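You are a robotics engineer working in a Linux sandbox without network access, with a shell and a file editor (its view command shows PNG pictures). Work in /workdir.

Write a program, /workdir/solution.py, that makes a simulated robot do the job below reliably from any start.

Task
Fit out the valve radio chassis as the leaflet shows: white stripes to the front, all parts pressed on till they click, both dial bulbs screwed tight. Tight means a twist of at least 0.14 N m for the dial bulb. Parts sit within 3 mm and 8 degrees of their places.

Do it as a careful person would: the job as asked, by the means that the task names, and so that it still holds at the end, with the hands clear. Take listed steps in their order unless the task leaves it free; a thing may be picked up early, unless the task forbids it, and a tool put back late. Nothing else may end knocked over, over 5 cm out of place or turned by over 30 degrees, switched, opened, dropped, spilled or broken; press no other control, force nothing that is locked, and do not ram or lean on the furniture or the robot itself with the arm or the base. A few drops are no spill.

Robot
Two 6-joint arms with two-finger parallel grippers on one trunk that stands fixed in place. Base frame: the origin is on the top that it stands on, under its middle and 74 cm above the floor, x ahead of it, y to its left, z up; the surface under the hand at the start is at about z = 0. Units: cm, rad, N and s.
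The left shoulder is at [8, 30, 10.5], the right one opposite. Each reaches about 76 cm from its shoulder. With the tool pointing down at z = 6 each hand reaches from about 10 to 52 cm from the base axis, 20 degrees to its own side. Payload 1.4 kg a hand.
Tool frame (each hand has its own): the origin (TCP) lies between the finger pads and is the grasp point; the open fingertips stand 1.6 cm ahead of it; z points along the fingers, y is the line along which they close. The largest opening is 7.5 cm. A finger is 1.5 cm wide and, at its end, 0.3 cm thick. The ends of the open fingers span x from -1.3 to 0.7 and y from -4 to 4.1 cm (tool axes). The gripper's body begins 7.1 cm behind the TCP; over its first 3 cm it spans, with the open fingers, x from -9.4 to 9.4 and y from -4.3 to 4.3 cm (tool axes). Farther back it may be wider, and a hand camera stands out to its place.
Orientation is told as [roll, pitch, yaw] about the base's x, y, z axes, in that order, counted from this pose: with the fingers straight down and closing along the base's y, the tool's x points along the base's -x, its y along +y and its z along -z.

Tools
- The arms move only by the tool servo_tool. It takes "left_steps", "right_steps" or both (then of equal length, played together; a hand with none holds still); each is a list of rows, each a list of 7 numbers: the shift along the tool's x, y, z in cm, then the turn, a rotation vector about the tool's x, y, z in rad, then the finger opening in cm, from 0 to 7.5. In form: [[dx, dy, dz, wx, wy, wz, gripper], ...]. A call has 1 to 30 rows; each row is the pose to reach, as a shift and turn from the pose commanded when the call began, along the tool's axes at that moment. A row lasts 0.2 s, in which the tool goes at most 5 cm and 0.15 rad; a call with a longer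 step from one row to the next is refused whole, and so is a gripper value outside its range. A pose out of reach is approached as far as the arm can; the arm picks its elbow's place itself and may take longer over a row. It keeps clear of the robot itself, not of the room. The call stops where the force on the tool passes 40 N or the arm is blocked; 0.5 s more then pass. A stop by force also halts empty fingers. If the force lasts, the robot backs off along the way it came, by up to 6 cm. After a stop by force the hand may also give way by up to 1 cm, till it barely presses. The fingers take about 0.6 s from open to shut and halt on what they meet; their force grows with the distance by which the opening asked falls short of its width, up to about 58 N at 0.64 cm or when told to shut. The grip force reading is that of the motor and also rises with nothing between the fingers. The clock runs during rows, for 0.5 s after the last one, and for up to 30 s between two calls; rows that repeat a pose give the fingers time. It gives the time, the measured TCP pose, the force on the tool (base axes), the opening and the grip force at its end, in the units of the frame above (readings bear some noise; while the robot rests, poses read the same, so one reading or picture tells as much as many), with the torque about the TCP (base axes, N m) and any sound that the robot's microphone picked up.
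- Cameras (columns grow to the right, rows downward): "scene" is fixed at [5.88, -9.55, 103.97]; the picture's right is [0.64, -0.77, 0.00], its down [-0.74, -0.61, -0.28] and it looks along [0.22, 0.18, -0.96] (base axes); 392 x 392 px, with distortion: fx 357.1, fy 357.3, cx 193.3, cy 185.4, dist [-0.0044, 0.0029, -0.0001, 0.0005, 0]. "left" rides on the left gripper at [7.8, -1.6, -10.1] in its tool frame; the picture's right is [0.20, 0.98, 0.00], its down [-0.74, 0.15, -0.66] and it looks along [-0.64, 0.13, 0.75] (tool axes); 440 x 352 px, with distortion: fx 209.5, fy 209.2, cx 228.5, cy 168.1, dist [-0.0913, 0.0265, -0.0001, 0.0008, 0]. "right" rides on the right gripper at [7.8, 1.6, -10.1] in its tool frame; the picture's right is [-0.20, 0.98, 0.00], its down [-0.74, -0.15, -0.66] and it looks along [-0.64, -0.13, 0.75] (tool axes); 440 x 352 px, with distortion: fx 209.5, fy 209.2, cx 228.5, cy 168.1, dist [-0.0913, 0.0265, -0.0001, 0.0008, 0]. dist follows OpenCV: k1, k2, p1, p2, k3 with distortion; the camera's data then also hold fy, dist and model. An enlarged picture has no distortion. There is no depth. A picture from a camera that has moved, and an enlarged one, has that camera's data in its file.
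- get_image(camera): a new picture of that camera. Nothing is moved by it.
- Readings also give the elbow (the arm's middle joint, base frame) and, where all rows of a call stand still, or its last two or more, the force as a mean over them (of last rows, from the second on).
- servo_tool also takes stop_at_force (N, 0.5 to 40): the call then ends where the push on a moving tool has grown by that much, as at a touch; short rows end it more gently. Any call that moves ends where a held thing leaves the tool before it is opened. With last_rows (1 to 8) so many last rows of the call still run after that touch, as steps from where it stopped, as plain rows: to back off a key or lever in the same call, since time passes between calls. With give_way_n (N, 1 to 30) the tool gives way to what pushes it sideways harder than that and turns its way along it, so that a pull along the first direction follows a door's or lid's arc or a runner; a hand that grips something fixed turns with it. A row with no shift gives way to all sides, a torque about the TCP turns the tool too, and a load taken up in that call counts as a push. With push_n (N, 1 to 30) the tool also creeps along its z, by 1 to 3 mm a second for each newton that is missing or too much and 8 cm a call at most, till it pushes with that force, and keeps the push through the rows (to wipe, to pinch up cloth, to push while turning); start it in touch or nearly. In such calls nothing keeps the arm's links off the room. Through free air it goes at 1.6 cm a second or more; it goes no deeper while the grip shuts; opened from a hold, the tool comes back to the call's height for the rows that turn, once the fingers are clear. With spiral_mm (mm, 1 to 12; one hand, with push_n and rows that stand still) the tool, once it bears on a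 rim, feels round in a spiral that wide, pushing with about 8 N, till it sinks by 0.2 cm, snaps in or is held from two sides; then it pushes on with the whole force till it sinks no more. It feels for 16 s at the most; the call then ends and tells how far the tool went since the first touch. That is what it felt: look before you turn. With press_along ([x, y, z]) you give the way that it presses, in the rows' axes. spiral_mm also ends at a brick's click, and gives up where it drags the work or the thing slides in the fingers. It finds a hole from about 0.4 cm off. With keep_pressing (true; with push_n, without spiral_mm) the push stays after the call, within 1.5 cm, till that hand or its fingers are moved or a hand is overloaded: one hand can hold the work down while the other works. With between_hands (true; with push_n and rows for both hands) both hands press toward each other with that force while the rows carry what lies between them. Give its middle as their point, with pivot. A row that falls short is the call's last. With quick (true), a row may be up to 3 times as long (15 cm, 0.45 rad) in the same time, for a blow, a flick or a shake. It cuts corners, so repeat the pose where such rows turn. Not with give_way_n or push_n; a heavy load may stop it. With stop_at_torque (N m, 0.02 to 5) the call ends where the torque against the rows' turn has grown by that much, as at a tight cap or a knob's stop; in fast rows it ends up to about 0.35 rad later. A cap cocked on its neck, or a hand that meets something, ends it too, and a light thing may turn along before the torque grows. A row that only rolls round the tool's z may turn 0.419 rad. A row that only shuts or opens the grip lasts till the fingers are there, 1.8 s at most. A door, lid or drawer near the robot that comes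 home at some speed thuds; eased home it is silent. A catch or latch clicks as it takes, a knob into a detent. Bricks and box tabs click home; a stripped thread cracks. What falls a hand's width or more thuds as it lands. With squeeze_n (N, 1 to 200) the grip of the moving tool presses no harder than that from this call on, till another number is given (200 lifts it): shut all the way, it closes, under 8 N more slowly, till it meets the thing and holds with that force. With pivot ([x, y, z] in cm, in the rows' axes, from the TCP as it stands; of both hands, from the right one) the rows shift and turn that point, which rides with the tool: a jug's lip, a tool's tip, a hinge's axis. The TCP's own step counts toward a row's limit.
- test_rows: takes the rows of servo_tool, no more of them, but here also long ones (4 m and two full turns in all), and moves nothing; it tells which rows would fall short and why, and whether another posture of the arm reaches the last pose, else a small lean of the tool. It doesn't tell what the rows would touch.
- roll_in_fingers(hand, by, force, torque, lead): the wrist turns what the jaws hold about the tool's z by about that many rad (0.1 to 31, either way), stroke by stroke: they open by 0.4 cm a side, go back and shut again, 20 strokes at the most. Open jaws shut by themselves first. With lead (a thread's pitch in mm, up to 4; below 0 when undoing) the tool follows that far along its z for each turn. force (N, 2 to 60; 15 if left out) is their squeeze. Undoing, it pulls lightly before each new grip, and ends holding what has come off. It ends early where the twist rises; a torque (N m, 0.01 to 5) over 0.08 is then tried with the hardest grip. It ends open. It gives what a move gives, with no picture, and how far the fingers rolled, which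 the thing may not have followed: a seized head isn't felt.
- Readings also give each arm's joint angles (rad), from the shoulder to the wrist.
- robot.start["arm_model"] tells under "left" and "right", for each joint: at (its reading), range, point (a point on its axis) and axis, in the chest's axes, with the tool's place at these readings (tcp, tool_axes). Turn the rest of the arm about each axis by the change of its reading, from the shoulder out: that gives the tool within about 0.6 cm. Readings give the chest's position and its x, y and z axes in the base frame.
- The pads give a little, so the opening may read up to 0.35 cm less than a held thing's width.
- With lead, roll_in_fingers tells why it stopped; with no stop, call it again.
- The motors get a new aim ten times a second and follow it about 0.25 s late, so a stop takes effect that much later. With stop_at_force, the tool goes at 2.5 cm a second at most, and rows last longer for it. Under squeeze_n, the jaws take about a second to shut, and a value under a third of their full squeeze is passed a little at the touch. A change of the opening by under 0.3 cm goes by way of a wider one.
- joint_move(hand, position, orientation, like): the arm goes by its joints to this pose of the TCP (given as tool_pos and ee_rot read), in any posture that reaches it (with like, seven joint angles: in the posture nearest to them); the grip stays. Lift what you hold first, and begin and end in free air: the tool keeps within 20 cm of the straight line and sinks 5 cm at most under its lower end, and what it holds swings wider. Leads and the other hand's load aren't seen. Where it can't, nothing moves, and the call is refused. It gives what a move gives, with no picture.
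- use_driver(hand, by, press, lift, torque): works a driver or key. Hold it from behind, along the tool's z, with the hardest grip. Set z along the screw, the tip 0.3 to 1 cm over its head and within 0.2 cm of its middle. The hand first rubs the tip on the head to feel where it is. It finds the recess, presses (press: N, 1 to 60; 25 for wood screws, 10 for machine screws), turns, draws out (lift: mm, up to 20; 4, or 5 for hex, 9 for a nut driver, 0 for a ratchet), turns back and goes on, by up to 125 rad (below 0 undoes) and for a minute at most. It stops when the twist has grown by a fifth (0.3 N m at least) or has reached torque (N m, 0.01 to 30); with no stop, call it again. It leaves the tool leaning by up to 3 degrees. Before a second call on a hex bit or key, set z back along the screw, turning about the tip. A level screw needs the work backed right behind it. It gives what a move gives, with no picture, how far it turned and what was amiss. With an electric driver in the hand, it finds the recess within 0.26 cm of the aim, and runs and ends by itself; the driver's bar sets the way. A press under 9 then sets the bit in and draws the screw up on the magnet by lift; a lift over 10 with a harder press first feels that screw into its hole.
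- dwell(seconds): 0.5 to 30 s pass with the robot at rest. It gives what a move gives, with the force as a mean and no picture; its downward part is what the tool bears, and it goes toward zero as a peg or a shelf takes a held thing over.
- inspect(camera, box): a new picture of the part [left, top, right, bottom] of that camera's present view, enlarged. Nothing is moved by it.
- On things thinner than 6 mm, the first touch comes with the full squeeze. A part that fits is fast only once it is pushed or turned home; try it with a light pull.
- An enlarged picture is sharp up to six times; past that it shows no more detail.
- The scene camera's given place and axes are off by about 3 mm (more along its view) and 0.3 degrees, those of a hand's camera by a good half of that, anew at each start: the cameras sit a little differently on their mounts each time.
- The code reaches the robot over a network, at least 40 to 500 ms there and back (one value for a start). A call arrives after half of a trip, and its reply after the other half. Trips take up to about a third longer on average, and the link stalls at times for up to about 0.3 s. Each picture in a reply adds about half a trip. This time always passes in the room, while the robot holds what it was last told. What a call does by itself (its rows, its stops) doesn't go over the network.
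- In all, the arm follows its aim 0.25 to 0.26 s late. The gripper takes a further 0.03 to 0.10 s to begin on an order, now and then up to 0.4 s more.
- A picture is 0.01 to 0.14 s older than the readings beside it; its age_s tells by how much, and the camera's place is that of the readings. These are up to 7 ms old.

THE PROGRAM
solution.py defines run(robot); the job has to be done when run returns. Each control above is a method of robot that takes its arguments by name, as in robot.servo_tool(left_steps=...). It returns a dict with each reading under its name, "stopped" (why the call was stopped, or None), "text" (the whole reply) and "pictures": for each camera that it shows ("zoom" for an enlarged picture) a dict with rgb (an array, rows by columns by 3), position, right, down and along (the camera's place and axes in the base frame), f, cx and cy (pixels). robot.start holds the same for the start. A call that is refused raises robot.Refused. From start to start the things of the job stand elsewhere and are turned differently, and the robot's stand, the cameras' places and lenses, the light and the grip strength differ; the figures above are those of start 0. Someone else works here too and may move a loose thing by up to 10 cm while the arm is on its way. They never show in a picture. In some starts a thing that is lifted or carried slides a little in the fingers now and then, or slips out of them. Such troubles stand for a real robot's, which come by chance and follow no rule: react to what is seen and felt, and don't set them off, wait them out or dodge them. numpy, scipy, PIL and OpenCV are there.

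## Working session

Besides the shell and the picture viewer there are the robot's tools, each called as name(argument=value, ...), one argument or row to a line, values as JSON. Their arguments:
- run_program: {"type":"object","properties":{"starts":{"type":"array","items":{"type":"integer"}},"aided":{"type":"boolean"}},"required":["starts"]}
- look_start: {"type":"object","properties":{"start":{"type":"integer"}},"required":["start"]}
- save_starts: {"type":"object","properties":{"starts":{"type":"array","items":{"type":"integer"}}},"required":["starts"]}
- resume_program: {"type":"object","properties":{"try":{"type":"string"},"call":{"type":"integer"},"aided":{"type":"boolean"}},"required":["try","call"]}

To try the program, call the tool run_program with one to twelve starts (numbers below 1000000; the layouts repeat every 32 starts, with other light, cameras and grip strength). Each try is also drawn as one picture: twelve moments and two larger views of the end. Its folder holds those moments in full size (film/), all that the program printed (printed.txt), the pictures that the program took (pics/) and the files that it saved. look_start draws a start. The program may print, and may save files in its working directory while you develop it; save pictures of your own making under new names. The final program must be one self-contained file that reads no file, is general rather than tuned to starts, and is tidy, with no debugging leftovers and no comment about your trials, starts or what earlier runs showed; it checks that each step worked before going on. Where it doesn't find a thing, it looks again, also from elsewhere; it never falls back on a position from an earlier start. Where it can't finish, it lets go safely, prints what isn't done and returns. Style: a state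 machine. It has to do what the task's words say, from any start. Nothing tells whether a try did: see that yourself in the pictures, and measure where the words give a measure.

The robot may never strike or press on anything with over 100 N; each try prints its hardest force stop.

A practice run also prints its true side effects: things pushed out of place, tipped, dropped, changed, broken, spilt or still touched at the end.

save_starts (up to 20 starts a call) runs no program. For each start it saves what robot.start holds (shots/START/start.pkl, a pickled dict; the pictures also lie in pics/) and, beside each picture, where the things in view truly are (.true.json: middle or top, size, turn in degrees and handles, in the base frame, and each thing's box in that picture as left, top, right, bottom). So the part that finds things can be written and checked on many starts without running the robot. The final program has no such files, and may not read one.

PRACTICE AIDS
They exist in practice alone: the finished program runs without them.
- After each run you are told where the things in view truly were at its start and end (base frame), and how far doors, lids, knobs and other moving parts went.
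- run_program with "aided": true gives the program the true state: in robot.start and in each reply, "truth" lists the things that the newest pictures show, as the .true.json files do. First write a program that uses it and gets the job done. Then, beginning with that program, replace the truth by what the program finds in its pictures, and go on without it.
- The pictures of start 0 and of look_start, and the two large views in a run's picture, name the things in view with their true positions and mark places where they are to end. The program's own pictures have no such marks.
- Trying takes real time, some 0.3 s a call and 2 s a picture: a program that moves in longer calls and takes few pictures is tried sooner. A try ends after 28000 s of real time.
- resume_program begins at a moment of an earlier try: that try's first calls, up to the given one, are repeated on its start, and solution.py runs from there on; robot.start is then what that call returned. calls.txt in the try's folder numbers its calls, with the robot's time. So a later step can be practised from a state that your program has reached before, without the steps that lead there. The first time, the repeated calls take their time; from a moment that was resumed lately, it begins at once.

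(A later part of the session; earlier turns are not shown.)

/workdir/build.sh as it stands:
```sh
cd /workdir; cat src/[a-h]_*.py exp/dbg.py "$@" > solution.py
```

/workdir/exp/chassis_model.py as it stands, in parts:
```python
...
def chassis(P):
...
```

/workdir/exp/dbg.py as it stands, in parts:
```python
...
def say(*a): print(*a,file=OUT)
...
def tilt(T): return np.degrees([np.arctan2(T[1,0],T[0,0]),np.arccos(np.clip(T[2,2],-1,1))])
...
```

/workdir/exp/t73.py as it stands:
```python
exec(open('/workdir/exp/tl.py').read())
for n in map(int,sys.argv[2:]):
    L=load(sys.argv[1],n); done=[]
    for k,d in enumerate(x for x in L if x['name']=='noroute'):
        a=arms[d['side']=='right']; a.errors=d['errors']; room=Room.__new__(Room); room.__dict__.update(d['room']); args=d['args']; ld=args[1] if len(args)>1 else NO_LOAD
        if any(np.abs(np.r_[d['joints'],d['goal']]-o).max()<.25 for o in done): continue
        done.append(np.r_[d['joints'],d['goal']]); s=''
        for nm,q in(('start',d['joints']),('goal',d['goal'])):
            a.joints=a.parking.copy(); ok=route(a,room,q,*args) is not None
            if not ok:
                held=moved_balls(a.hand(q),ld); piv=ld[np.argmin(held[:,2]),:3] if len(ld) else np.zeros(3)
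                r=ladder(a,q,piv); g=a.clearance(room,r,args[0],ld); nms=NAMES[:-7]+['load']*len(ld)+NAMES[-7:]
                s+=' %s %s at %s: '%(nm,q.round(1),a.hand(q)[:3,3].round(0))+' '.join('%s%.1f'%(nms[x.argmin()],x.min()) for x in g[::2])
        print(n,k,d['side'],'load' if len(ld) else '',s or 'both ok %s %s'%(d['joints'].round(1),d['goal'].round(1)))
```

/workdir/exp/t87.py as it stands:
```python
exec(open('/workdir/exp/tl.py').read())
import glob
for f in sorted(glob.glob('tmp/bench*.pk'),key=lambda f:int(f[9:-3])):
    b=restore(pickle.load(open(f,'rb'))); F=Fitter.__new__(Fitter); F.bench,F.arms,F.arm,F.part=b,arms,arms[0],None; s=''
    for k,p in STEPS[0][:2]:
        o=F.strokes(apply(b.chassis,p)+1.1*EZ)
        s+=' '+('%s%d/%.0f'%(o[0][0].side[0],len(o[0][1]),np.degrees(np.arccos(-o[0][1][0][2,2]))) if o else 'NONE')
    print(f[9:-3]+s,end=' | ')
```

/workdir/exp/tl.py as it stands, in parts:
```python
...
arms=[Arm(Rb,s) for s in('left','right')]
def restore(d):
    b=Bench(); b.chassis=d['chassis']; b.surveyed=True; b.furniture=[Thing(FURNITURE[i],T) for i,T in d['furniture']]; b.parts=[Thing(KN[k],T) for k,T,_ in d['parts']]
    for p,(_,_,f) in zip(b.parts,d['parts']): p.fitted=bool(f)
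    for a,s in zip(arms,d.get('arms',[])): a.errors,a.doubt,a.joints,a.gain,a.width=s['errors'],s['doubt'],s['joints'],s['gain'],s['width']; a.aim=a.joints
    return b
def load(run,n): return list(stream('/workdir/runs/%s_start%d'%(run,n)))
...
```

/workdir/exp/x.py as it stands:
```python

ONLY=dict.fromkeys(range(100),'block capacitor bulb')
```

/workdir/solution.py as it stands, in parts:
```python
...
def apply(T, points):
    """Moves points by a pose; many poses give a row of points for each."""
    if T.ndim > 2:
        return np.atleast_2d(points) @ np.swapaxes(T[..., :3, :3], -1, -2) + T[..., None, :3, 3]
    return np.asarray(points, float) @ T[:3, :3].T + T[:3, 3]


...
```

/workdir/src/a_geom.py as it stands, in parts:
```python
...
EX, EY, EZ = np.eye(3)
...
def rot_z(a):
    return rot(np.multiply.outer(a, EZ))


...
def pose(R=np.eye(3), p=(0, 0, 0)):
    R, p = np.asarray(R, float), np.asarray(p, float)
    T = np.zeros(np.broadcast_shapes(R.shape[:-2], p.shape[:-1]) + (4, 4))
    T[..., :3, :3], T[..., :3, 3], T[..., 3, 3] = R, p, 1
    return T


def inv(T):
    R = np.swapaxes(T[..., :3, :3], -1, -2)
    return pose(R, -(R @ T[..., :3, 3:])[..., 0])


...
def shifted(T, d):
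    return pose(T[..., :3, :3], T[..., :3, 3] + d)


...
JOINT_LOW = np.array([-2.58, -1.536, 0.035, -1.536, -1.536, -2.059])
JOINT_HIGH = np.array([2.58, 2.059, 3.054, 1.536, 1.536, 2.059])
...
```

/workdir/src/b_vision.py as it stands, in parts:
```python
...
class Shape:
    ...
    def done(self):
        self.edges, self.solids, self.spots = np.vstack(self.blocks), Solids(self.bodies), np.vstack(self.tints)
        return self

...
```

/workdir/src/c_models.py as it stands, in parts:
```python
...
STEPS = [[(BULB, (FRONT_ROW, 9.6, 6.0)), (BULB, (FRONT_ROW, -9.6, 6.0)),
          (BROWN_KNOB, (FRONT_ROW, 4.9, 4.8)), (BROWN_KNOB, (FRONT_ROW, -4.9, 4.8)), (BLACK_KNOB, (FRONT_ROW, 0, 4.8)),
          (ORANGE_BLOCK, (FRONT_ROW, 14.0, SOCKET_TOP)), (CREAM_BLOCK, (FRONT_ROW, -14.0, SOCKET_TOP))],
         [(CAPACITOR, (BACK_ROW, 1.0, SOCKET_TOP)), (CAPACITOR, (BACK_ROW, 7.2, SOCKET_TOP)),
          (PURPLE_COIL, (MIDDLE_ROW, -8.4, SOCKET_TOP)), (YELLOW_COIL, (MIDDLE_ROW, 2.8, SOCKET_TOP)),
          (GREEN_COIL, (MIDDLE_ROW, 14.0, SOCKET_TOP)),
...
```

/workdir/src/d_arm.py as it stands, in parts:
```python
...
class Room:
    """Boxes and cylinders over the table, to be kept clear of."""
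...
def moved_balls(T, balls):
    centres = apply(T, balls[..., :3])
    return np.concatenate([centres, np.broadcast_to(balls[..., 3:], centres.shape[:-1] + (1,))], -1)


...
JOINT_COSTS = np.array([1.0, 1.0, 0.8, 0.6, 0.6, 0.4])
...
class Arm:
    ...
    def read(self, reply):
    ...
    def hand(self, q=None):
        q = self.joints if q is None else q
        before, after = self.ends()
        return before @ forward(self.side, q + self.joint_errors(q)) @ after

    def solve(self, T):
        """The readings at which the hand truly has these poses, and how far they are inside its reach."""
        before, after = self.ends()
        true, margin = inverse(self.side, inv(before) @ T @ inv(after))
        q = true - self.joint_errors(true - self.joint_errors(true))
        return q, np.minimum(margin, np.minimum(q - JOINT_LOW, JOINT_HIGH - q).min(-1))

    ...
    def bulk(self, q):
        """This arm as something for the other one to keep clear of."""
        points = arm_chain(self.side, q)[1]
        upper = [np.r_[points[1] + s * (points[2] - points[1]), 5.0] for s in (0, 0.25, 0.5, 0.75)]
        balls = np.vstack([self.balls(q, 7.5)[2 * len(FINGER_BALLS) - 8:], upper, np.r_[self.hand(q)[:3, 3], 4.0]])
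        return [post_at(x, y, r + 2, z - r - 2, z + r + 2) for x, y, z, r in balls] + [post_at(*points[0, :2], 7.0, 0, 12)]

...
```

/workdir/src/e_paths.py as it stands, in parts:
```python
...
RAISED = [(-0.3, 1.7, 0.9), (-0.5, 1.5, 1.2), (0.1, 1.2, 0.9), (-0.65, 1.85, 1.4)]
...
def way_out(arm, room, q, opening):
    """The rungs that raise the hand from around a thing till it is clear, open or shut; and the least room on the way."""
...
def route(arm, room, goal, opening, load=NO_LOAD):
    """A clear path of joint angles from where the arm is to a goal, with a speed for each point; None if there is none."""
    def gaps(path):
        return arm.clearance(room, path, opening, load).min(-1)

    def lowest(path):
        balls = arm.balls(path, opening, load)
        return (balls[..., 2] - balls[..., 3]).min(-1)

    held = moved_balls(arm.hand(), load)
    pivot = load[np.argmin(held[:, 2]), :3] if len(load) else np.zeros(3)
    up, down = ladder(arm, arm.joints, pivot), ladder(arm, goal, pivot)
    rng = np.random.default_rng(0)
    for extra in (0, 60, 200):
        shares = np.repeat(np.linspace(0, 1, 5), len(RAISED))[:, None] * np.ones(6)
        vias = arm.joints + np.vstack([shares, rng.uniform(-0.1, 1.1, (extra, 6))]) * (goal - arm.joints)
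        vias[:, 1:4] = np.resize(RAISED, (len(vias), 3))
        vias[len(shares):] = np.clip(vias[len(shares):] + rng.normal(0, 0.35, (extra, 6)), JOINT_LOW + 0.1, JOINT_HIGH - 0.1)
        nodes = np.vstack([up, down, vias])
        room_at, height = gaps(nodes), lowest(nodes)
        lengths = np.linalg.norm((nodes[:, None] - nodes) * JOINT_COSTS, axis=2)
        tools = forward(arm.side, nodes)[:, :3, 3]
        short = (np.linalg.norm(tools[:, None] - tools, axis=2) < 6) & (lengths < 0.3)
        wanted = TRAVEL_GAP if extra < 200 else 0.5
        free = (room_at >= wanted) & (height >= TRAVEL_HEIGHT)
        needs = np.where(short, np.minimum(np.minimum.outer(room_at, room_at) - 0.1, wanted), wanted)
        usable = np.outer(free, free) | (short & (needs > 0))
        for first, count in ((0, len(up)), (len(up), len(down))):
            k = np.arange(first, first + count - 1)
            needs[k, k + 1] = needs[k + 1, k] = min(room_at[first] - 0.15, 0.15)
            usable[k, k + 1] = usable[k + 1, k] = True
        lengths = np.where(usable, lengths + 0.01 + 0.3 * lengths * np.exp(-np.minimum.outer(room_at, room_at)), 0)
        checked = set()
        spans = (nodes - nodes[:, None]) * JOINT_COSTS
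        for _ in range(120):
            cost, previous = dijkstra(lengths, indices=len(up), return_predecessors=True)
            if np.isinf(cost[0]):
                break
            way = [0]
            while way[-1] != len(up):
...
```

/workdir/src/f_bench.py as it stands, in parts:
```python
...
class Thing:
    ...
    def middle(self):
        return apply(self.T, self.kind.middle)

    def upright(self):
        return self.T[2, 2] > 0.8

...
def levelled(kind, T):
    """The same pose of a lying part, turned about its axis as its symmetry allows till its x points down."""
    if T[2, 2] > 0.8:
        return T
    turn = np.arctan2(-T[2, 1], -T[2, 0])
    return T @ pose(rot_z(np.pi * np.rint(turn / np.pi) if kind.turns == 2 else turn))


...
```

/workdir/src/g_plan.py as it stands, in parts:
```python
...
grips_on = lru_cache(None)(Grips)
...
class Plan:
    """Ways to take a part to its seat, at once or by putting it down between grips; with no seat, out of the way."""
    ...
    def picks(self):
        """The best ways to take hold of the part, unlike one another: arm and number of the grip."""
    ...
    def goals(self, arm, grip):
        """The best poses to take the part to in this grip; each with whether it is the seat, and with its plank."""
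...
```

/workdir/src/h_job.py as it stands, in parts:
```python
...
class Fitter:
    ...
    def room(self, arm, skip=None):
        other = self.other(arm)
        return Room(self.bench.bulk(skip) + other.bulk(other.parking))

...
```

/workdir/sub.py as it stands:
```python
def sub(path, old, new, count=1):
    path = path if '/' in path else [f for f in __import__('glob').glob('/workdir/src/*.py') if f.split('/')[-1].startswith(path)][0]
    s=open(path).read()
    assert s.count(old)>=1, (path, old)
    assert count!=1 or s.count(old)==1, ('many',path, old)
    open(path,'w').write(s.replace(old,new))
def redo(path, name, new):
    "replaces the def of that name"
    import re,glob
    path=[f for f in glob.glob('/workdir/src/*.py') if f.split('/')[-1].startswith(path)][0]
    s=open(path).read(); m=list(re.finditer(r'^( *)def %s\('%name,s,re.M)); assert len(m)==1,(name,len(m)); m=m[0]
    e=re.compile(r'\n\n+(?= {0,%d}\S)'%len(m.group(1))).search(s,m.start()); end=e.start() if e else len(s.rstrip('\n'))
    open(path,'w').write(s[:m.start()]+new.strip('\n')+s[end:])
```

```bash
cd /workdir && grep -n "def load_src" -A6 dev.py | head -10; sed -i "1s#.*#exec(open('/workdir/exp/tl.py').read()); exec(open('/workdir/src/h_job.py').read())#" exp/t87.py; python exp/t87.py; cat > exp/t88.py <<'E'
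exec(open('/workdir/exp/tl.py').read())
for n in map(int,sys.argv[2:]):
    L=load(sys.argv[1],n); done=[]; s=''
    for k,d in enumerate(x for x in L if x['name']=='noroute'):
        a=arms[d['side']=='right']; a.errors=d['errors']; room=Room.__new__(Room); room.__dict__.update(d['room'])
        if any(np.abs(np.r_[d['joints'],d['goal']]-o).max()<.25 for o in done): continue
        done.append(np.r_[d['joints'],d['goal']]); a.joints=d['joints']; t=time.time(); r=route(a,room,d['goal'],*d['args'])
        s+=' %d:%s/%.1fs'%(k,'no' if r is None else len(r[0]),time.time()-t)
    print(n,s)
E
echo; python exp/t88.py 022 1 3 5 6 13 16 17
```

```text
99:def load_src(names='c_models d_arm e_paths f_bench g_plan'):
100-    for f in names.split():
101-        if os.path.exists(f'/workdir/src/{f}.py'): exec(compile(open(f'/workdir/src/{f}.py').read(),f,'exec'),globals())
102-def start_truth(n,views=()):
103-    out=[]
104-    for things in [json.load(open(f))['things'] for f in glob.glob(f'/workdir/shots/{n%32}/pics/*.true.json')]+[v.info.get('truth') or [] for v in views]:
105-        for t in things:
0 l30/0 l30/0 | 1 l30/0 l30/0 | 2 l30/nan l30/0 | 3 l30/0 l30/0 | 4 l30/0 l30/0 | 5 l30/0 l30/0 | 6 l30/0 l18/0 | 7 l30/0 l30/0 | 8 l30/0 l30/0 | 9 l30/0 l30/0 | 10 l30/0 l30/0 | 12 l30/0 l30/0 | 13 l30/0 l30/0 | 14 l30/nan l19/0 | 15 l6/14 l30/0 | 16 l21/0 l30/0 | 17 l8/0 l30/0 | 18 l30/nan l6/0 | 
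1  0:no/0.3s 3:126/0.3s 6:74/0.3s
3  0:no/0.3s 1:83/1.0s 2:no/0.3s 11:no/0.3s 27:no/0.3s 30:82/0.3s 31:80/0.3s 32:84/0.3s 33:66/0.3s
5  0:83/0.4s 1:118/1.5s 5:134/0.4s 16:166/1.3s
6  0:no/0.3s 5:no/0.3s 46:no/0.4s 52:no/0.4s 70:no/0.4s 92:no/0.4s 96:no/0.4s
13  0:86/0.7s 3:88/0.8s 4:74/0.4s 6:90/0.5s 7:no/0.3s 8:no/0.3s 10:no/0.4s 11:no/0.4s
16  0:110/1.1s 1:91/0.7s
17  0:76/0.4s 1:no/0.4s 3:77/0.4s 6:66/0.4s/workdir/exp/t87.py:7: RuntimeWarning: invalid value encountered in arccos
  s+=' '+('%s%d/%.0f'%(o[0][0].side[0],len(o[0][1]),np.degrees(np.arccos(-o[0][1][0][2,2]))) if o else 'NONE')
```

```bash
cd /workdir && python exp/t73.py 022 1 3 6 13 17 | grep -v "both ok" | cut -c1-250
```

```text
1 0 left   goal [-1.4  0.8  1.3  1.1  0.8 -1.4] at [ -1. -14.   5.]: yawm0.6 cam0-0.6 f18-0.7 cam0-2.2 cam0-2.8 f15-3.1 f16-2.7 f15-4.5 f13-4.3
3 0 left   goal [-1.4  0.5  1.5  1.1  0.  -2. ] at [  9. -10.   5.]: cam00.4 cam00.4 cam0-2.2 cam0-2.2 cam0-2.9 cam0-2.9 cam0-2.0 cam0-1.0 cam0-0.4
3 2 right   goal [ 1.4  0.6  1.6  0.8 -0.7  1.7] at [-1. 14.  5.]: cam00.9 cam0-0.6 cam0-0.6 cam0-2.2 cam0-3.7 cam0-3.7 cam0-3.7 f18-3.6 f12-5.0
3 11 right   goal [ 1.4  0.6  1.5  0.9 -0.7  1.7] at [-1. 14.  5.]: cam00.6 cam0-1.2 cam0-1.2 cam0-2.3 cam0-4.4 cam0-4.4 cam0-3.6 f18-3.8 f12-5.0
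3 27 right   goal [ 1.4  0.6  1.6  0.8 -0.7  1.8] at [-1. 14.  5.]: cam00.7 cam0-0.9 cam0-0.9 cam0-2.3 cam0-4.0 cam0-4.0 cam0-4.0 f18-3.5 f12-5.0
6 0 left   goal [-1.3  0.6  1.6  0.9  0.7 -1.6] at [  1. -14.   5.]: cam00.9 cam0-0.4 cam0-0.4 cam0-2.4 cam0-2.8 cam0-2.8 cam0-2.4 f12-2.2 f6-3.4
6 5 left   goal [-1.5  0.6  1.5  1.   0.3 -1.8] at [  1. -14.   5.]: f500.6 cam0-0.0 cam0-0.2 cam0-1.5 cam0-3.4 cam0-2.7 f18-2.6 f15-3.0 f6-3.6
6 46 left   goal [-1.3  0.6  1.6  0.9  0.7 -1.6] at [  1. -14.   5.]: cam00.8 cam0-0.4 cam0-0.4 cam0-2.5 cam0-2.8 cam0-2.8 cam0-2.4 f12-2.2 f6-3.4
6 52 left   goal [-1.5  0.6  1.5  1.   0.3 -1.8] at [  1. -14.   5.]: f500.6 cam0-0.1 cam0-0.3 cam0-1.5 cam0-3.4 cam0-2.7 f18-2.6 f12-3.0 f6-3.7
6 70 left   goal [-1.3  0.6  1.6  0.9  0.7 -1.6] at [  1. -14.   5.]: cam00.7 cam0-0.6 cam0-0.6 cam0-2.5 cam0-3.0 cam0-3.0 cam0-2.3 f12-2.3 f6-3.5
6 92 left   goal [-1.3  0.6  1.6  0.9  0.7 -1.6] at [  1. -14.   5.]: cam00.6 cam0-0.7 cam0-0.7 cam0-2.6 cam0-3.0 cam0-3.0 cam0-2.3 f12-2.3 f6-3.6
6 96 left   goal [-1.5  0.6  1.5  1.   0.3 -1.7] at [  1. -14.   5.]: yawm0.7 cam0-0.4 cam0-0.5 cam0-1.8 cam0-3.7 cam0-2.7 f18-2.7 f12-3.2 f9-3.8
13 7 left   start [-1.4  0.7  1.3  1.3  0.7 -1.4] at [ -2. -13.   8.]: cam00.4 f18-0.0 cam0-2.6 f18-2.1 f16-2.3 f18-3.2 f15-4.0 f11-3.9 f11-3.7
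13 8 left   start [-1.4  0.7  1.3  1.3  0.7 -1.4] at [ -2. -13.   8.]: cam00.5 f18-0.0 cam0-2.6 f18-2.1 f16-2.3 f18-3.2 f15-3.9 f11-3.8 f11-3.7
13 10 left   start [-1.4  0.7  1.3  1.3  0.7 -1.4] at [ -2. -13.   8.]: cam00.5 f18-0.0 cam0-2.6 f18-2.1 f16-2.3 f18-3.2 f15-3.9 f11-3.8 f11-3.7
13 11 left   start [-1.4  0.7  1.3  1.3  0.7 -1.4] at [ -2. -13.   8.]: cam00.5 f18-0.0 cam0-2.6 f18-2.1 f16-2.3 f18-3.2 f15-3.9 f11-3.8 f11-3.7
17 1 left   goal [-1.3  0.8  1.3  1.3  0.7 -1.3] at [  3. -13.   5.]: cam01.3 cam00.0 cam00.0 cam0-1.4 cam0-0.7 f12-1.0 f15-1.3 f12-1.9 f3-2.7
```

```bash
cd /workdir && cat > tmp/e2.py <<'E'
from sub import *
sub('e','''    held = moved_balls(arm.hand(), load)
''','''    def climb(q):
        """Small steps up and away from things, where the straight way up is blocked."""
        steps = [q]
        for _ in range(24):
            options = np.clip(steps[-1] + rng.normal(0, 0.025, (50, 6)) / JOINT_COSTS, JOINT_LOW + 0.03, JOINT_HIGH - 0.03)
            worth = np.minimum(gaps(options), 2.5) + 0.25 * lowest(options) - 2 * np.linalg.norm(options[:, 1:4] - RAISED[-1], axis=1)
            steps.append(options[np.argmax(worth)])
        return np.array(steps)

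    held = moved_balls(arm.hand(), load)
''')
sub('e','''    rng = np.random.default_rng(0)
    for extra in (0, 60, 200):
''','''    rng, chains = np.random.default_rng(0), [(0, up), (len(up), down)]
    for extra in (0, 60, 200):
        if extra:
            chains += [(0, climb(arm.joints)), (len(up), climb(goal))]
''')
sub('e','''        nodes = np.vstack([up, down, vias])
''','''        nodes = np.vstack([chain for _, chain in chains] + [vias])
''')
sub('e','''        for first, count in ((0, len(up)), (len(up), len(down))):
            k = np.arange(first, first + count - 1)
            needs[k, k + 1] = needs[k + 1, k] = min(room_at[first] - 0.15, 0.15)
            usable[k, k + 1] = usable[k + 1, k] = True
''','''        for (root, chain), end in zip(chains, np.cumsum([len(chain) for _, chain in chains])):
            k = np.r_[root, end - len(chain) + 1:end]
            needs[k[:-1], k[1:]] = needs[k[1:], k[:-1]] = min(room_at[root] - 0.15, 0.15)
            usable[k[:-1], k[1:]] = usable[k[1:], k[:-1]] = True
''')
E
PYTHONPATH=. python tmp/e2.py; python exp/t88.py 022 1 3 6 13 17; cat > exp/t41.py <<'E'
exec(open('/workdir/exp/tl.py').read())
def descr(kind,g):
    G=grips_on(kind).tools[g]; return ('%.0f' if g<len(grips_on(kind).exact) else 'r%.0f')%(np.degrees(np.arccos(np.clip(-G[2,2],-1,1))))
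for n in map(int,sys.argv[1:]):
    b=restore(pickle.load(open(f'tmp/bench{n}.pk','rb'))); rng=np.random.default_rng(n); out=[]; t00=time.process_time()
    for kind,place in [x for s in STEPS for x in s]:
        loose=[p for p in b.parts if p.kind is kind and not p.fitted]
        if not loose: out.append(kind.name+' missing'); continue
        seat=b.chassis@pose(p=place); p=min(loose,key=lambda p:np.linalg.norm(p.middle()-seat[:3,3])); log=''; p.T=levelled(kind,p.T)
        if kind.turns==1 and p.upright(): p.T=p.T@pose(rot_z(rng.uniform(0,6.3)))
        for a in arms: a.troubles=[]
        hop=0; final=False; first=None
        while hop<5 and not final:
            p.stripe_seen=p.upright(); hop+=1
            rooms={a:Room(b.bulk(p)+o.bulk(o.parking)) for a,o in(arms,arms[::-1])}; full={a:Room(b.bulk()+o.bulk(o.parking)) for a,o in(arms,arms[::-1])}
            pl=Plan(p,seat,b,rooms); first=first or pl.cost; ok=False; G=pl.grips
            if pl.cost==np.inf: log+=' INF starts %d seats %d'%(len(pl.starts.key),len(pl.seats.key)); break
            for a,g in pl.picks():
                q=a.solve(p.T@G.tools[g])[0]; rungs,room=way_out(a,full[a],q,G.openings[g]); a.joints=a.parking.copy()
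                if room>-.15 and route(a,full[a],rungs[-1],7.5) is not None: ok=True; break
                a.troubles.append(q); log+='w' if room<=-.15 else 'r'
            if not ok: continue
            a.joints=a.solve(shifted(p.T,(kind.lift+.2)*EZ)@G.tools[g])[0]; hold=inv(G.tools[g])
            for goal,final,plank in pl.goals(a,g):
                q=a.solve(shifted(goal,((kind.rise if final else kind.tail)+.6)*EZ)@G.tools[g])[0]
                if route(a,rooms[a],q,G.widths[g],moved_balls(hold,kind.balls)) is not None: p.T=goal; break
                a.troubles.append(q); log+='c'
            else: final=False; log+='B'; continue
            log+=' %s%s%s'%(a.side[0].upper(),descr(kind,g),'' if final else '>'+('slot' if plank else 'T' if goal[2,3]>8 else 'P' if 2.5<goal[2,3]<3.1 else 'm'))
        p.T=seat; p.fitted=True
        if not final or first>5.5 or 'block' in kind.name and hop>1 or hop>2 or any(c in log.split(' ')[0] for c in 'wrc'): out.append(''.join(w[:3] for w in kind.name.split())+' %.0f'%first+log+('' if final else ' FAIL'))
    print(n,'%.0fs'%(time.process_time()-t00),*out,sep=' | ',flush=True)
E
(python exp/t41.py 0 1 2 3 4 5 6 7 8 > tmp/o1.txt 2>&1 & python exp/t41.py 9 10 12 13 15 16 17 18 > tmp/o2.txt 2>&1; wait); cat tmp/o1.txt tmp/o2.txt
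```

```text
1  0:88/0.5s 3:126/0.2s 6:74/0.2s
3  0:65/0.6s 1:66/0.7s 2:87/0.7s 11:39/1.1s 27:141/1.2s 30:82/0.2s 31:80/0.3s 32:84/0.3s 33:66/0.2s
6  0:86/0.5s 5:94/0.5s 46:29/0.6s 52:33/0.6s 70:20/0.6s 92:92/0.6s 96:96/0.5s
13  0:71/0.7s 3:70/0.8s 4:74/0.2s 6:90/0.2s 7:92/0.4s 8:28/0.4s 10:34/0.5s 11:32/0.5s
17  0:76/0.2s 1:86/0.5s 3:77/0.3s 6:66/0.2s
0 | 46s | orablo 8 R70>T L20 | creblo 6 R70>T R30 | cap 6 L90>m R55 | cap 6 L90>m L44
1 | 39s | orablo 8 R55>T L20 | creblo 5 R90>P L55 | cap 11 Lr114>m L55
2 | 34s | orablo 7 L110>P L70 | creblo 9w L90>T L20 | cap 6 L110>m L55
3 | 39s | orablo 7 L70>T L20 | creblo 7 L70>T R20 | cap 9 Lr97>m L55
4 | 39s | orablo 7 R90>T L30 | creblo 7 R90>T R20 | cap 9 Lr78>m L55 | cap 6 L90>m L55
5 | 36s | orablo 7 L48>slot L0 | creblo 7 R70>T R20 | cap 8 Lr92>m R44
6 | 37s | orablo 11 Rr90>P L55 | creblo 7 L70>T L20 | cap 6 L90>m L55
7 | 50s | orablo 7 L70>T L30 | creblo 6 L110>T R30 | cap 8 Lr99>m R44 | grecoi 9 Rr106>m L44>m L0
8 | 43s | orablo 12 Rr83>T L20 | creblo 11 Rr124>T L30
9 | 46s | orablo 9 R90>P L40>slot L20 | creblo 8 R90>T R30 | cap 6 L110>m R48 | cap 8 Lr86>m L55
10 | 40s | orablo 6 L90>P L48 | creblo 7 L90>T L20
12 | 43s | orablo 12 Lr77>T L20 | creblo 6 R70>T R30 | cap 7 L110>m L55 | cap 6 L90>m L55 | cleval inf INF starts 0 seats 199 FAIL
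13 | 42s | orablo 8 L70>T L20 | creblo 6 R70>T R30 | cap 6 R90>m L55
15 | 40s | orablo 23 Rr90>P R48>slot L20 | creblo 6 R70>T R20 | cap 6 L90>m L44
16 | 42s | orablo 9 R130>T L20 | creblo 7 L70>T R20 | cap 6 L90>m L44 | cap 13 Lr118>m L55>slot L0
17 | 30s | creblo 9 R55>T L20
18 | 38s | orablo 8 L90>m L55 | creblo 7 L70>T L20 | cap 6 L90>m L55
```

```bash
cd /workdir && cat > exp/t89.py <<'E'
exec(open('/workdir/exp/tl.py').read())
b=restore(pickle.load(open('tmp/bench12.pk','rb'))); rack=b.furniture[3]
for p in b.parts:
    l=apply(inv(rack.T),p.T[:3,3])
    if abs(l[1])<10 and abs(l[0])<24: print(p.kind.name,l.round(1),tilt(p.T),p.T[:2,3].round(0))
E
python exp/t89.py; sed -i 's/ F %s w %.2f.%(d,s.arm.force,s.arm.width)/ F %s w %.2f'"'"'%(d,s.arm.force,s.arm.width)/' exp/dbg.py; cat >> exp/dbg.py <<'E'
_pins_side=pins_side
def pins_side(*a):
    r=_pins_side(*a); say('    pins',r,'view',NOW['n']); return r
E
echo 'MOST_MISHAPS=14' > exp/x.py; sh build.sh exp/x.py; python lint.py solution.py | head
```

```text
red valve [-6.6 -3.6  2. ] [1. 0.] [28. 39.]
red valve [-6.7  3.5  2. ] [-1.  0.] [28. 46.]
gold valve [-0.2  3.5  2. ] [-3.  0.] [34. 46.]
screening can [12.7  3.5  2. ] [1. 0.] [47. 46.]
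screening can [-13.   -3.6   2. ] [-1.  0.] [21. 39.]
black valve [6.3 3.6 2. ] [-2.  0.] [41. 46.]
screening can [-12.9   3.6   2. ] [-2.  0.] [22. 46.]
capacitor [ 7.  -7.8  1.5] [134.  92.] [42. 35.]
undefined set()
unknown attrs set()
unused ['__add__', '__getattr__', 'approach', 'calibrate', 'carry', 'check', 'choose', 'find_chassis', 'finish', 'insert', 'plan', 'press', 'recover', 'release', 'screw', 'set_down', 'survey']
long lines [684, 917, 1764, 1783, 2471, 2476, 2483, 2484, 2491, 2500, 2519, 2520, 2524, 2525, 2532, 2541, 2550]
```

```bash
cd /workdir && cat > exp/t89.py <<'E'
exec(open('/workdir/exp/tl.py').read())
import glob
for f in sorted(glob.glob('tmp/bench*.pk'),key=lambda f:int(f[9:-3])):
    b=restore(pickle.load(open(f,'rb'))); s=f[9:-3]
    for rack in b.furniture[2:4]:
        l=np.array([apply(inv(rack.T),p.T[:3,3]) for p in b.parts if p.upright() and 'knob' not in p.kind.name]); l=l[(np.abs(l[:,1])<5)&(np.abs(l[:,0])<15)]
        s+=' %s'%np.median(np.c_[l[:,0]-np.rint(l[:,0]/6.4)*6.4,l[:,1]-3.5*np.sign(l[:,1])],0).round(2)
    print(s,end=' | ')
E
python exp/t89.py
```

```text
0 [-0.11  0.18] [-0.2  -0.13] | 1 [-0.06  0.03] [-0.17  0.04] | 2 [-0.19 -0.03] [-0.37 -0.07] | 3 [-0.01  0.08] [-0.25  0.08] | 4 [-0.12  0.03] [-0.19  0.04] | 5 [-0.22  0.06] [-0.2  -0.19] | 6 [-0.15  0.06] [-0.14 -0.04] | 7 [-0.08  0.01] [-0.25 -0.05] | 8 [-0.16  0.08] [-0.23 -0.08] | 9 [-0.12  0.08] [ 0.01 -0.11] | 10 [-0.21  0.05] [-0.2  -0.02] | 12 [-0.17  0.03] [-0.19  0.02] | 13 [-0.05  0.13] [-0.24  0.06] | 14 [-0.21  0.03] [-0.29  0.1 ] | 15 [-0.23  0.12] [-0.21 -0.11] | 16 [-0.13  0.13] [-0.22  0.02] | 17 [-0.07  0.08] [-0.14 -0.01] | 18 [-0.08  0.02] [-0.16 -0.07] | 
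```

run_program(
  starts=[19,20,21,22,23,24,26,27,28,29,30,31],
  aided=true,
)

```text
start 19: the program crashed; ended at 255 s after 81 calls; force stops 0; side effects: none; picture: runs/023_start19/film.png
truly, at the start (base frame, cm): valve radio chassis middle [30.6, 12.5, 4.4], turned -91.0 degrees; red valve middle [28.4, 41.0, 5.8], turned -70.0 degrees; red valve middle [28.4, 34.0, 5.8], turned -115.0 degrees; gold valve middle [34.8, 41.0, 5.8], turned -105.0 degrees; clear glass valve middle [34.8, 34.0, 6.2], turned -60.0 degrees; black valve middle [41.2, 41.0, 6.0], turned -120.0 degrees; green coil middle [8.5, -4.1, 3.1], turned -15.0 degrees; yellow coil middle [56.8, -12.9, 3.1], turned 156.0 degrees; purple coil middle [50.1, -2.5, 3.1], turned 3.0 degrees; screening can middle [47.6, 41.0, 5.6], turned -90.0 degrees; screening can middle [22.0, 41.0, 5.6], turned -90.0 degrees; screening can middle [22.0, 34.0, 5.6], turned -90.0 degrees; blue capacitor middle [49.1, 7.0, 1.5], turned -76.0 degrees; blue capacitor middle [47.8, 18.3, 1.5], turned -166.0 degrees; dial bulb middle [28.4, -17.0, 2.7], turned -90.0 degrees; brown fluted knob middle [22.0, -10.0, 3.0], turned -90.0 degrees
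truly, at the end (base frame, cm): valve radio chassis middle [30.6, 12.5, 4.4], turned -91.0 degrees; red valve middle [28.4, 41.0, 5.8], turned -70.0 degrees; red valve middle [28.4, 34.0, 5.8], turned -115.0 degrees; gold valve middle [34.8, 41.0, 5.8], turned -105.0 degrees; clear glass valve middle [34.8, 34.0, 6.2], turned -60.0 degrees; black valve middle [41.2, 41.0, 6.0], turned -120.0 degrees; green coil middle [8.5, -4.1, 3.1], turned -15.0 degrees; yellow coil middle [56.8, -12.9, 3.1], turned 156.0 degrees; purple coil middle [50.1, -2.5, 3.1], turned 3.0 degrees; screening can middle [47.6, 41.0, 5.6], turned -90.0 degrees; screening can middle [22.0, 41.0, 5.6], turned -90.0 degrees; screening can middle [22.0, 34.0, 5.6], turned -90.0 degrees; blue capacitor middle [49.1, 7.0, 1.5], turned -76.0 degrees; blue capacitor middle [47.8, 18.3, 1.5], turned -166.0 degrees; dial bulb middle [28.4, -10.0, 2.7], turned -90.0 degrees; dial bulb middle [28.4, -17.0, 2.7], turned -90.0 degrees
Traceback (most recent call last):
  File "solution.py", line 2560, in run
    try: f.run()
         ~~~~~^^
  File "solution.py", line 1873, in run
    state = getattr(self, state.name.lower())()
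  File "solution.py", line 2512, in g
    r=f(s,*a,**k); after(s,r,*a,**k); return r
  File "solution.py", line 2552, in g
    try: return f(s)
                ~^^^
  File "solution.py", line 2283, in grip
    self.come_down(arm.solve(part.T @ grips.tools[number])[0], grips.openings[number])
    ~~~~~~~~~~~~~~^^^^^^^^^^^^^^^^^^^^^^^^^^^^^^^^^^^^^^^^^^^^^^^^^^^^^^^^^^^^^^^^^^^^
  File "solution.py", line 2512, in g
    r=f(s,*a,**k); after(s,r,*a,**k); return r
  File "solution.py", line 1937, in come_down
    arm.glide(dense(rungs[first:last + 1], 0.018), 0.22)
    ~~~~~~~~~^^^^^^^^^^^^^^^^^^^^^^^^^^^^^^^^^^^^^^^^^^^
  File "solution.py", line 2512, in g
    r=f(s,*a,**k); after(s,r,*a,**k); return r
  File "solution.py", line 1250, in glide
    self.follow(self.leading(path, push * np.linspace(0, 1, len(path))[1:] ** 2, point), speed, rest=rest)
                ~~~~~~~~~~~~^^^^^^^^^^^^^^^^^^^^^^^^^^^^^^^^^^^^^^^^^^^^^^^^^^^^^^^^^^^
  File "solution.py", line 1245, in leading
    aims.append(q + lead + self.give(q, point, push))
                           ~~~~~~~~~^^^^^^^^^^^^^^^^
  File "solution.py", line 1259, in give
    return np.cross(axes, point[..., None, :] - points)[..., 2] * -push / 100 / STIFFNESS
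                          ~~~~~^^^^^^^^^^^^^^
TypeError: 'NoneType' object is not subscriptable

start 20: the program crashed; ended at 189 s after 56 calls; force stops 0; side effects: none; picture: runs/023_start20/film.png
truly, at the start (base frame, cm): valve radio chassis middle [29.5, 21.0, 4.4], turned -90.0 degrees; red valve middle [21.1, 51.0, 5.8], turned -70.0 degrees; red valve middle [21.1, 44.0, 5.8], turned -115.0 degrees; gold valve middle [27.5, 51.0, 5.8], turned -105.0 degrees; clear glass valve middle [27.5, 44.0, 6.2], turned -60.0 degrees; black valve middle [33.9, 51.0, 6.0], turned -120.0 degrees; green coil middle [60.4, -4.4, 3.1], turned -163.0 degrees; yellow coil middle [46.2, 20.6, 3.1], turned 162.0 degrees; purple coil middle [41.5, -1.8, 3.6], turned -83.0 degrees; screening can middle [40.3, 51.1, 5.6], turned -90.0 degrees; screening can middle [14.7, 50.9, 5.6], turned -90.0 degrees; screening can middle [14.7, 43.9, 5.6], turned -90.0 degrees; blue capacitor middle [47.5, 31.2, 1.5], turned -94.0 degrees; blue capacitor middle [49.0, 49.6, 1.5], turned -146.0 degrees; dial bulb middle [28.7, -1.2, 2.7], turned -93.0 degrees; dial bulb middle [28.4, -8.2, 2.7], turned -93.0 degrees
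truly, at the end (base frame, cm): valve radio chassis middle [29.5, 21.0, 4.4], turned -90.0 degrees; red valve middle [21.1, 51.0, 5.8], turned -70.0 degrees; red valve middle [21.1, 44.0, 5.8], turned -115.0 degrees; gold valve middle [27.5, 51.0, 5.8], turned -105.0 degrees; clear glass valve middle [27.5, 44.0, 6.2], turned -60.0 degrees; black valve middle [33.9, 51.0, 6.0], turned -120.0 degrees; green coil middle [60.4, -4.4, 3.1], turned -163.0 degrees; yellow coil middle [46.2, 20.6, 3.1], turned 162.0 degrees; purple coil middle [41.5, -1.8, 3.6], turned -83.0 degrees; screening can middle [40.3, 51.1, 5.6], turned -90.0 degrees; screening can middle [14.7, 50.9, 5.6], turned -90.0 degrees; screening can middle [14.7, 43.9, 5.6], turned -90.0 degrees; blue capacitor middle [47.5, 31.2, 1.5], turned -94.0 degrees; blue capacitor middle [49.0, 49.6, 1.5], turned -146.0 degrees; dial bulb middle [28.7, -1.2, 2.7], turned -93.0 degrees; dial bulb middle [28.4, -8.2, 2.7], turned -93.0 degrees
Traceback (most recent call last):
  File "solution.py", line 2560, in run
    try: f.run()
         ~~~~~^^
  File "solution.py", line 1873, in run
    state = getattr(self, state.name.lower())()
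  File "solution.py", line 2512, in g
    r=f(s,*a,**k); after(s,r,*a,**k); return r
  File "solution.py", line 2552, in g
    try: return f(s)
                ~^^^
  File "solution.py", line 2283, in grip
    self.come_down(arm.solve(part.T @ grips.tools[number])[0], grips.openings[number])
    ~~~~~~~~~~~~~~^^^^^^^^^^^^^^^^^^^^^^^^^^^^^^^^^^^^^^^^^^^^^^^^^^^^^^^^^^^^^^^^^^^^
  File "solution.py", line 2512, in g
    r=f(s,*a,**k); after(s,r,*a,**k); return r
  File "solution.py", line 1937, in come_down
    arm.glide(dense(rungs[first:last + 1], 0.018), 0.22)
    ~~~~~~~~~^^^^^^^^^^^^^^^^^^^^^^^^^^^^^^^^^^^^^^^^^^^
  File "solution.py", line 2512, in g
    r=f(s,*a,**k); after(s,r,*a,**k); return r
  File "solution.py", line 1250, in glide
    self.follow(self.leading(path, push * np.linspace(0, 1, len(path))[1:] ** 2, point), speed, rest=rest)
                ~~~~~~~~~~~~^^^^^^^^^^^^^^^^^^^^^^^^^^^^^^^^^^^^^^^^^^^^^^^^^^^^^^^^^^^
  File "solution.py", line 1245, in leading
    aims.append(q + lead + self.give(q, point, push))
                           ~~~~~~~~~^^^^^^^^^^^^^^^^
  File "solution.py", line 1259, in give
    return np.cross(axes, point[..., None, :] - points)[..., 2] * -push / 100 / STIFFNESS
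                          ~~~~~^^^^^^^^^^^^^^
TypeError: 'NoneType' object is not subscriptable

start 21: the program crashed; ended at 184 s after 58 calls; force stops 0; side effects: none; picture: runs/023_start21/film.png
truly, at the start (base frame, cm): valve radio chassis middle [31.3, 12.5, 4.4], turned -91.0 degrees; red valve middle [28.4, 41.0, 5.8], turned -70.0 degrees; red valve middle [28.4, 34.0, 5.8], turned -115.0 degrees; gold valve middle [34.8, 41.0, 5.8], turned -105.0 degrees; clear glass valve middle [34.8, 34.0, 6.2], turned -60.0 degrees; black valve middle [41.2, 41.0, 6.0], turned -120.0 degrees; green coil middle [46.2, -1.1, 3.1], turned -150.0 degrees; yellow coil middle [53.9, -24.5, 3.1], turned 128.0 degrees; purple coil middle [60.2, -17.8, 3.1], turned 125.0 degrees; screening can middle [47.6, 41.0, 5.6], turned -90.0 degrees; screening can middle [22.0, 34.0, 5.6], turned -90.0 degrees; blue capacitor middle [14.6, 22.3, 1.5], turned 171.0 degrees; blue capacitor middle [48.1, 19.0, 1.5], turned -147.0 degrees; dial bulb middle [26.6, -10.2, 2.7], turned -92.0 degrees; dial bulb middle [26.4, -17.2, 2.7], turned -92.0 degrees; brown fluted knob middle [20.2, -10.0, 3.0], turned -92.0 degrees
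truly, at the end (base frame, cm): valve radio chassis middle [31.3, 12.5, 4.4], turned -91.0 degrees; red valve middle [28.4, 41.0, 5.8], turned -70.0 degrees; red valve middle [28.4, 34.0, 5.8], turned -115.0 degrees; gold valve middle [34.8, 41.0, 5.8], turned -105.0 degrees; clear glass valve middle [34.8, 34.0, 6.2], turned -60.0 degrees; black valve middle [41.2, 41.0, 6.0], turned -120.0 degrees; green coil middle [46.2, -1.1, 3.1], turned -150.0 degrees; yellow coil middle [53.9, -24.5, 3.1], turned 128.0 degrees; purple coil middle [60.2, -17.8, 3.1], turned 125.0 degrees; screening can middle [47.6, 41.0, 5.6], turned -90.0 degrees; screening can middle [22.0, 41.0, 5.6], turned -90.0 degrees; screening can middle [22.0, 34.0, 5.6], turned -90.0 degrees; blue capacitor middle [48.1, 19.0, 1.5], turned -147.0 degrees; dial bulb middle [26.6, -10.2, 2.7], turned -92.0 degrees; dial bulb middle [26.4, -17.2, 2.7], turned -92.0 degrees; brown fluted knob middle [20.2, -10.0, 3.0], turned -92.0 degrees
Traceback (most recent call last):
  File "solution.py", line 2560, in run
    try: f.run()
         ~~~~~^^
  File "solution.py", line 1873, in run
    state = getattr(self, state.name.lower())()
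  File "solution.py", line 2512, in g
    r=f(s,*a,**k); after(s,r,*a,**k); return r
  File "solution.py", line 2552, in g
    try: return f(s)
                ~^^^
  File "solution.py", line 2283, in grip
    self.come_down(arm.solve(part.T @ grips.tools[number])[0], grips.openings[number])
    ~~~~~~~~~~~~~~^^^^^^^^^^^^^^^^^^^^^^^^^^^^^^^^^^^^^^^^^^^^^^^^^^^^^^^^^^^^^^^^^^^^
  File "solution.py", line 2512, in g
    r=f(s,*a,**k); after(s,r,*a,**k); return r
  File "solution.py", line 1937, in come_down
    arm.glide(dense(rungs[first:last + 1], 0.018), 0.22)
    ~~~~~~~~~^^^^^^^^^^^^^^^^^^^^^^^^^^^^^^^^^^^^^^^^^^^
  File "solution.py", line 2512, in g
    r=f(s,*a,**k); after(s,r,*a,**k); return r
  File "solution.py", line 1250, in glide
    self.follow(self.leading(path, push * np.linspace(0, 1, len(path))[1:] ** 2, point), speed, rest=rest)
                ~~~~~~~~~~~~^^^^^^^^^^^^^^^^^^^^^^^^^^^^^^^^^^^^^^^^^^^^^^^^^^^^^^^^^^^
  File "solution.py", line 1245, in leading
    aims.append(q + lead + self.give(q, point, push))
                           ~~~~~~~~~^^^^^^^^^^^^^^^^
  File "solution.py", line 1259, in give
    return np.cross(axes, point[..., None, :] - points)[..., 2] * -push / 100 / STIFFNESS
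                          ~~~~~^^^^^^^^^^^^^^
TypeError: 'NoneType' object is not subscriptable

start 22: the program crashed; ended at 180 s after 55 calls; force stops 0; side effects: none; picture: runs/023_start22/film.png
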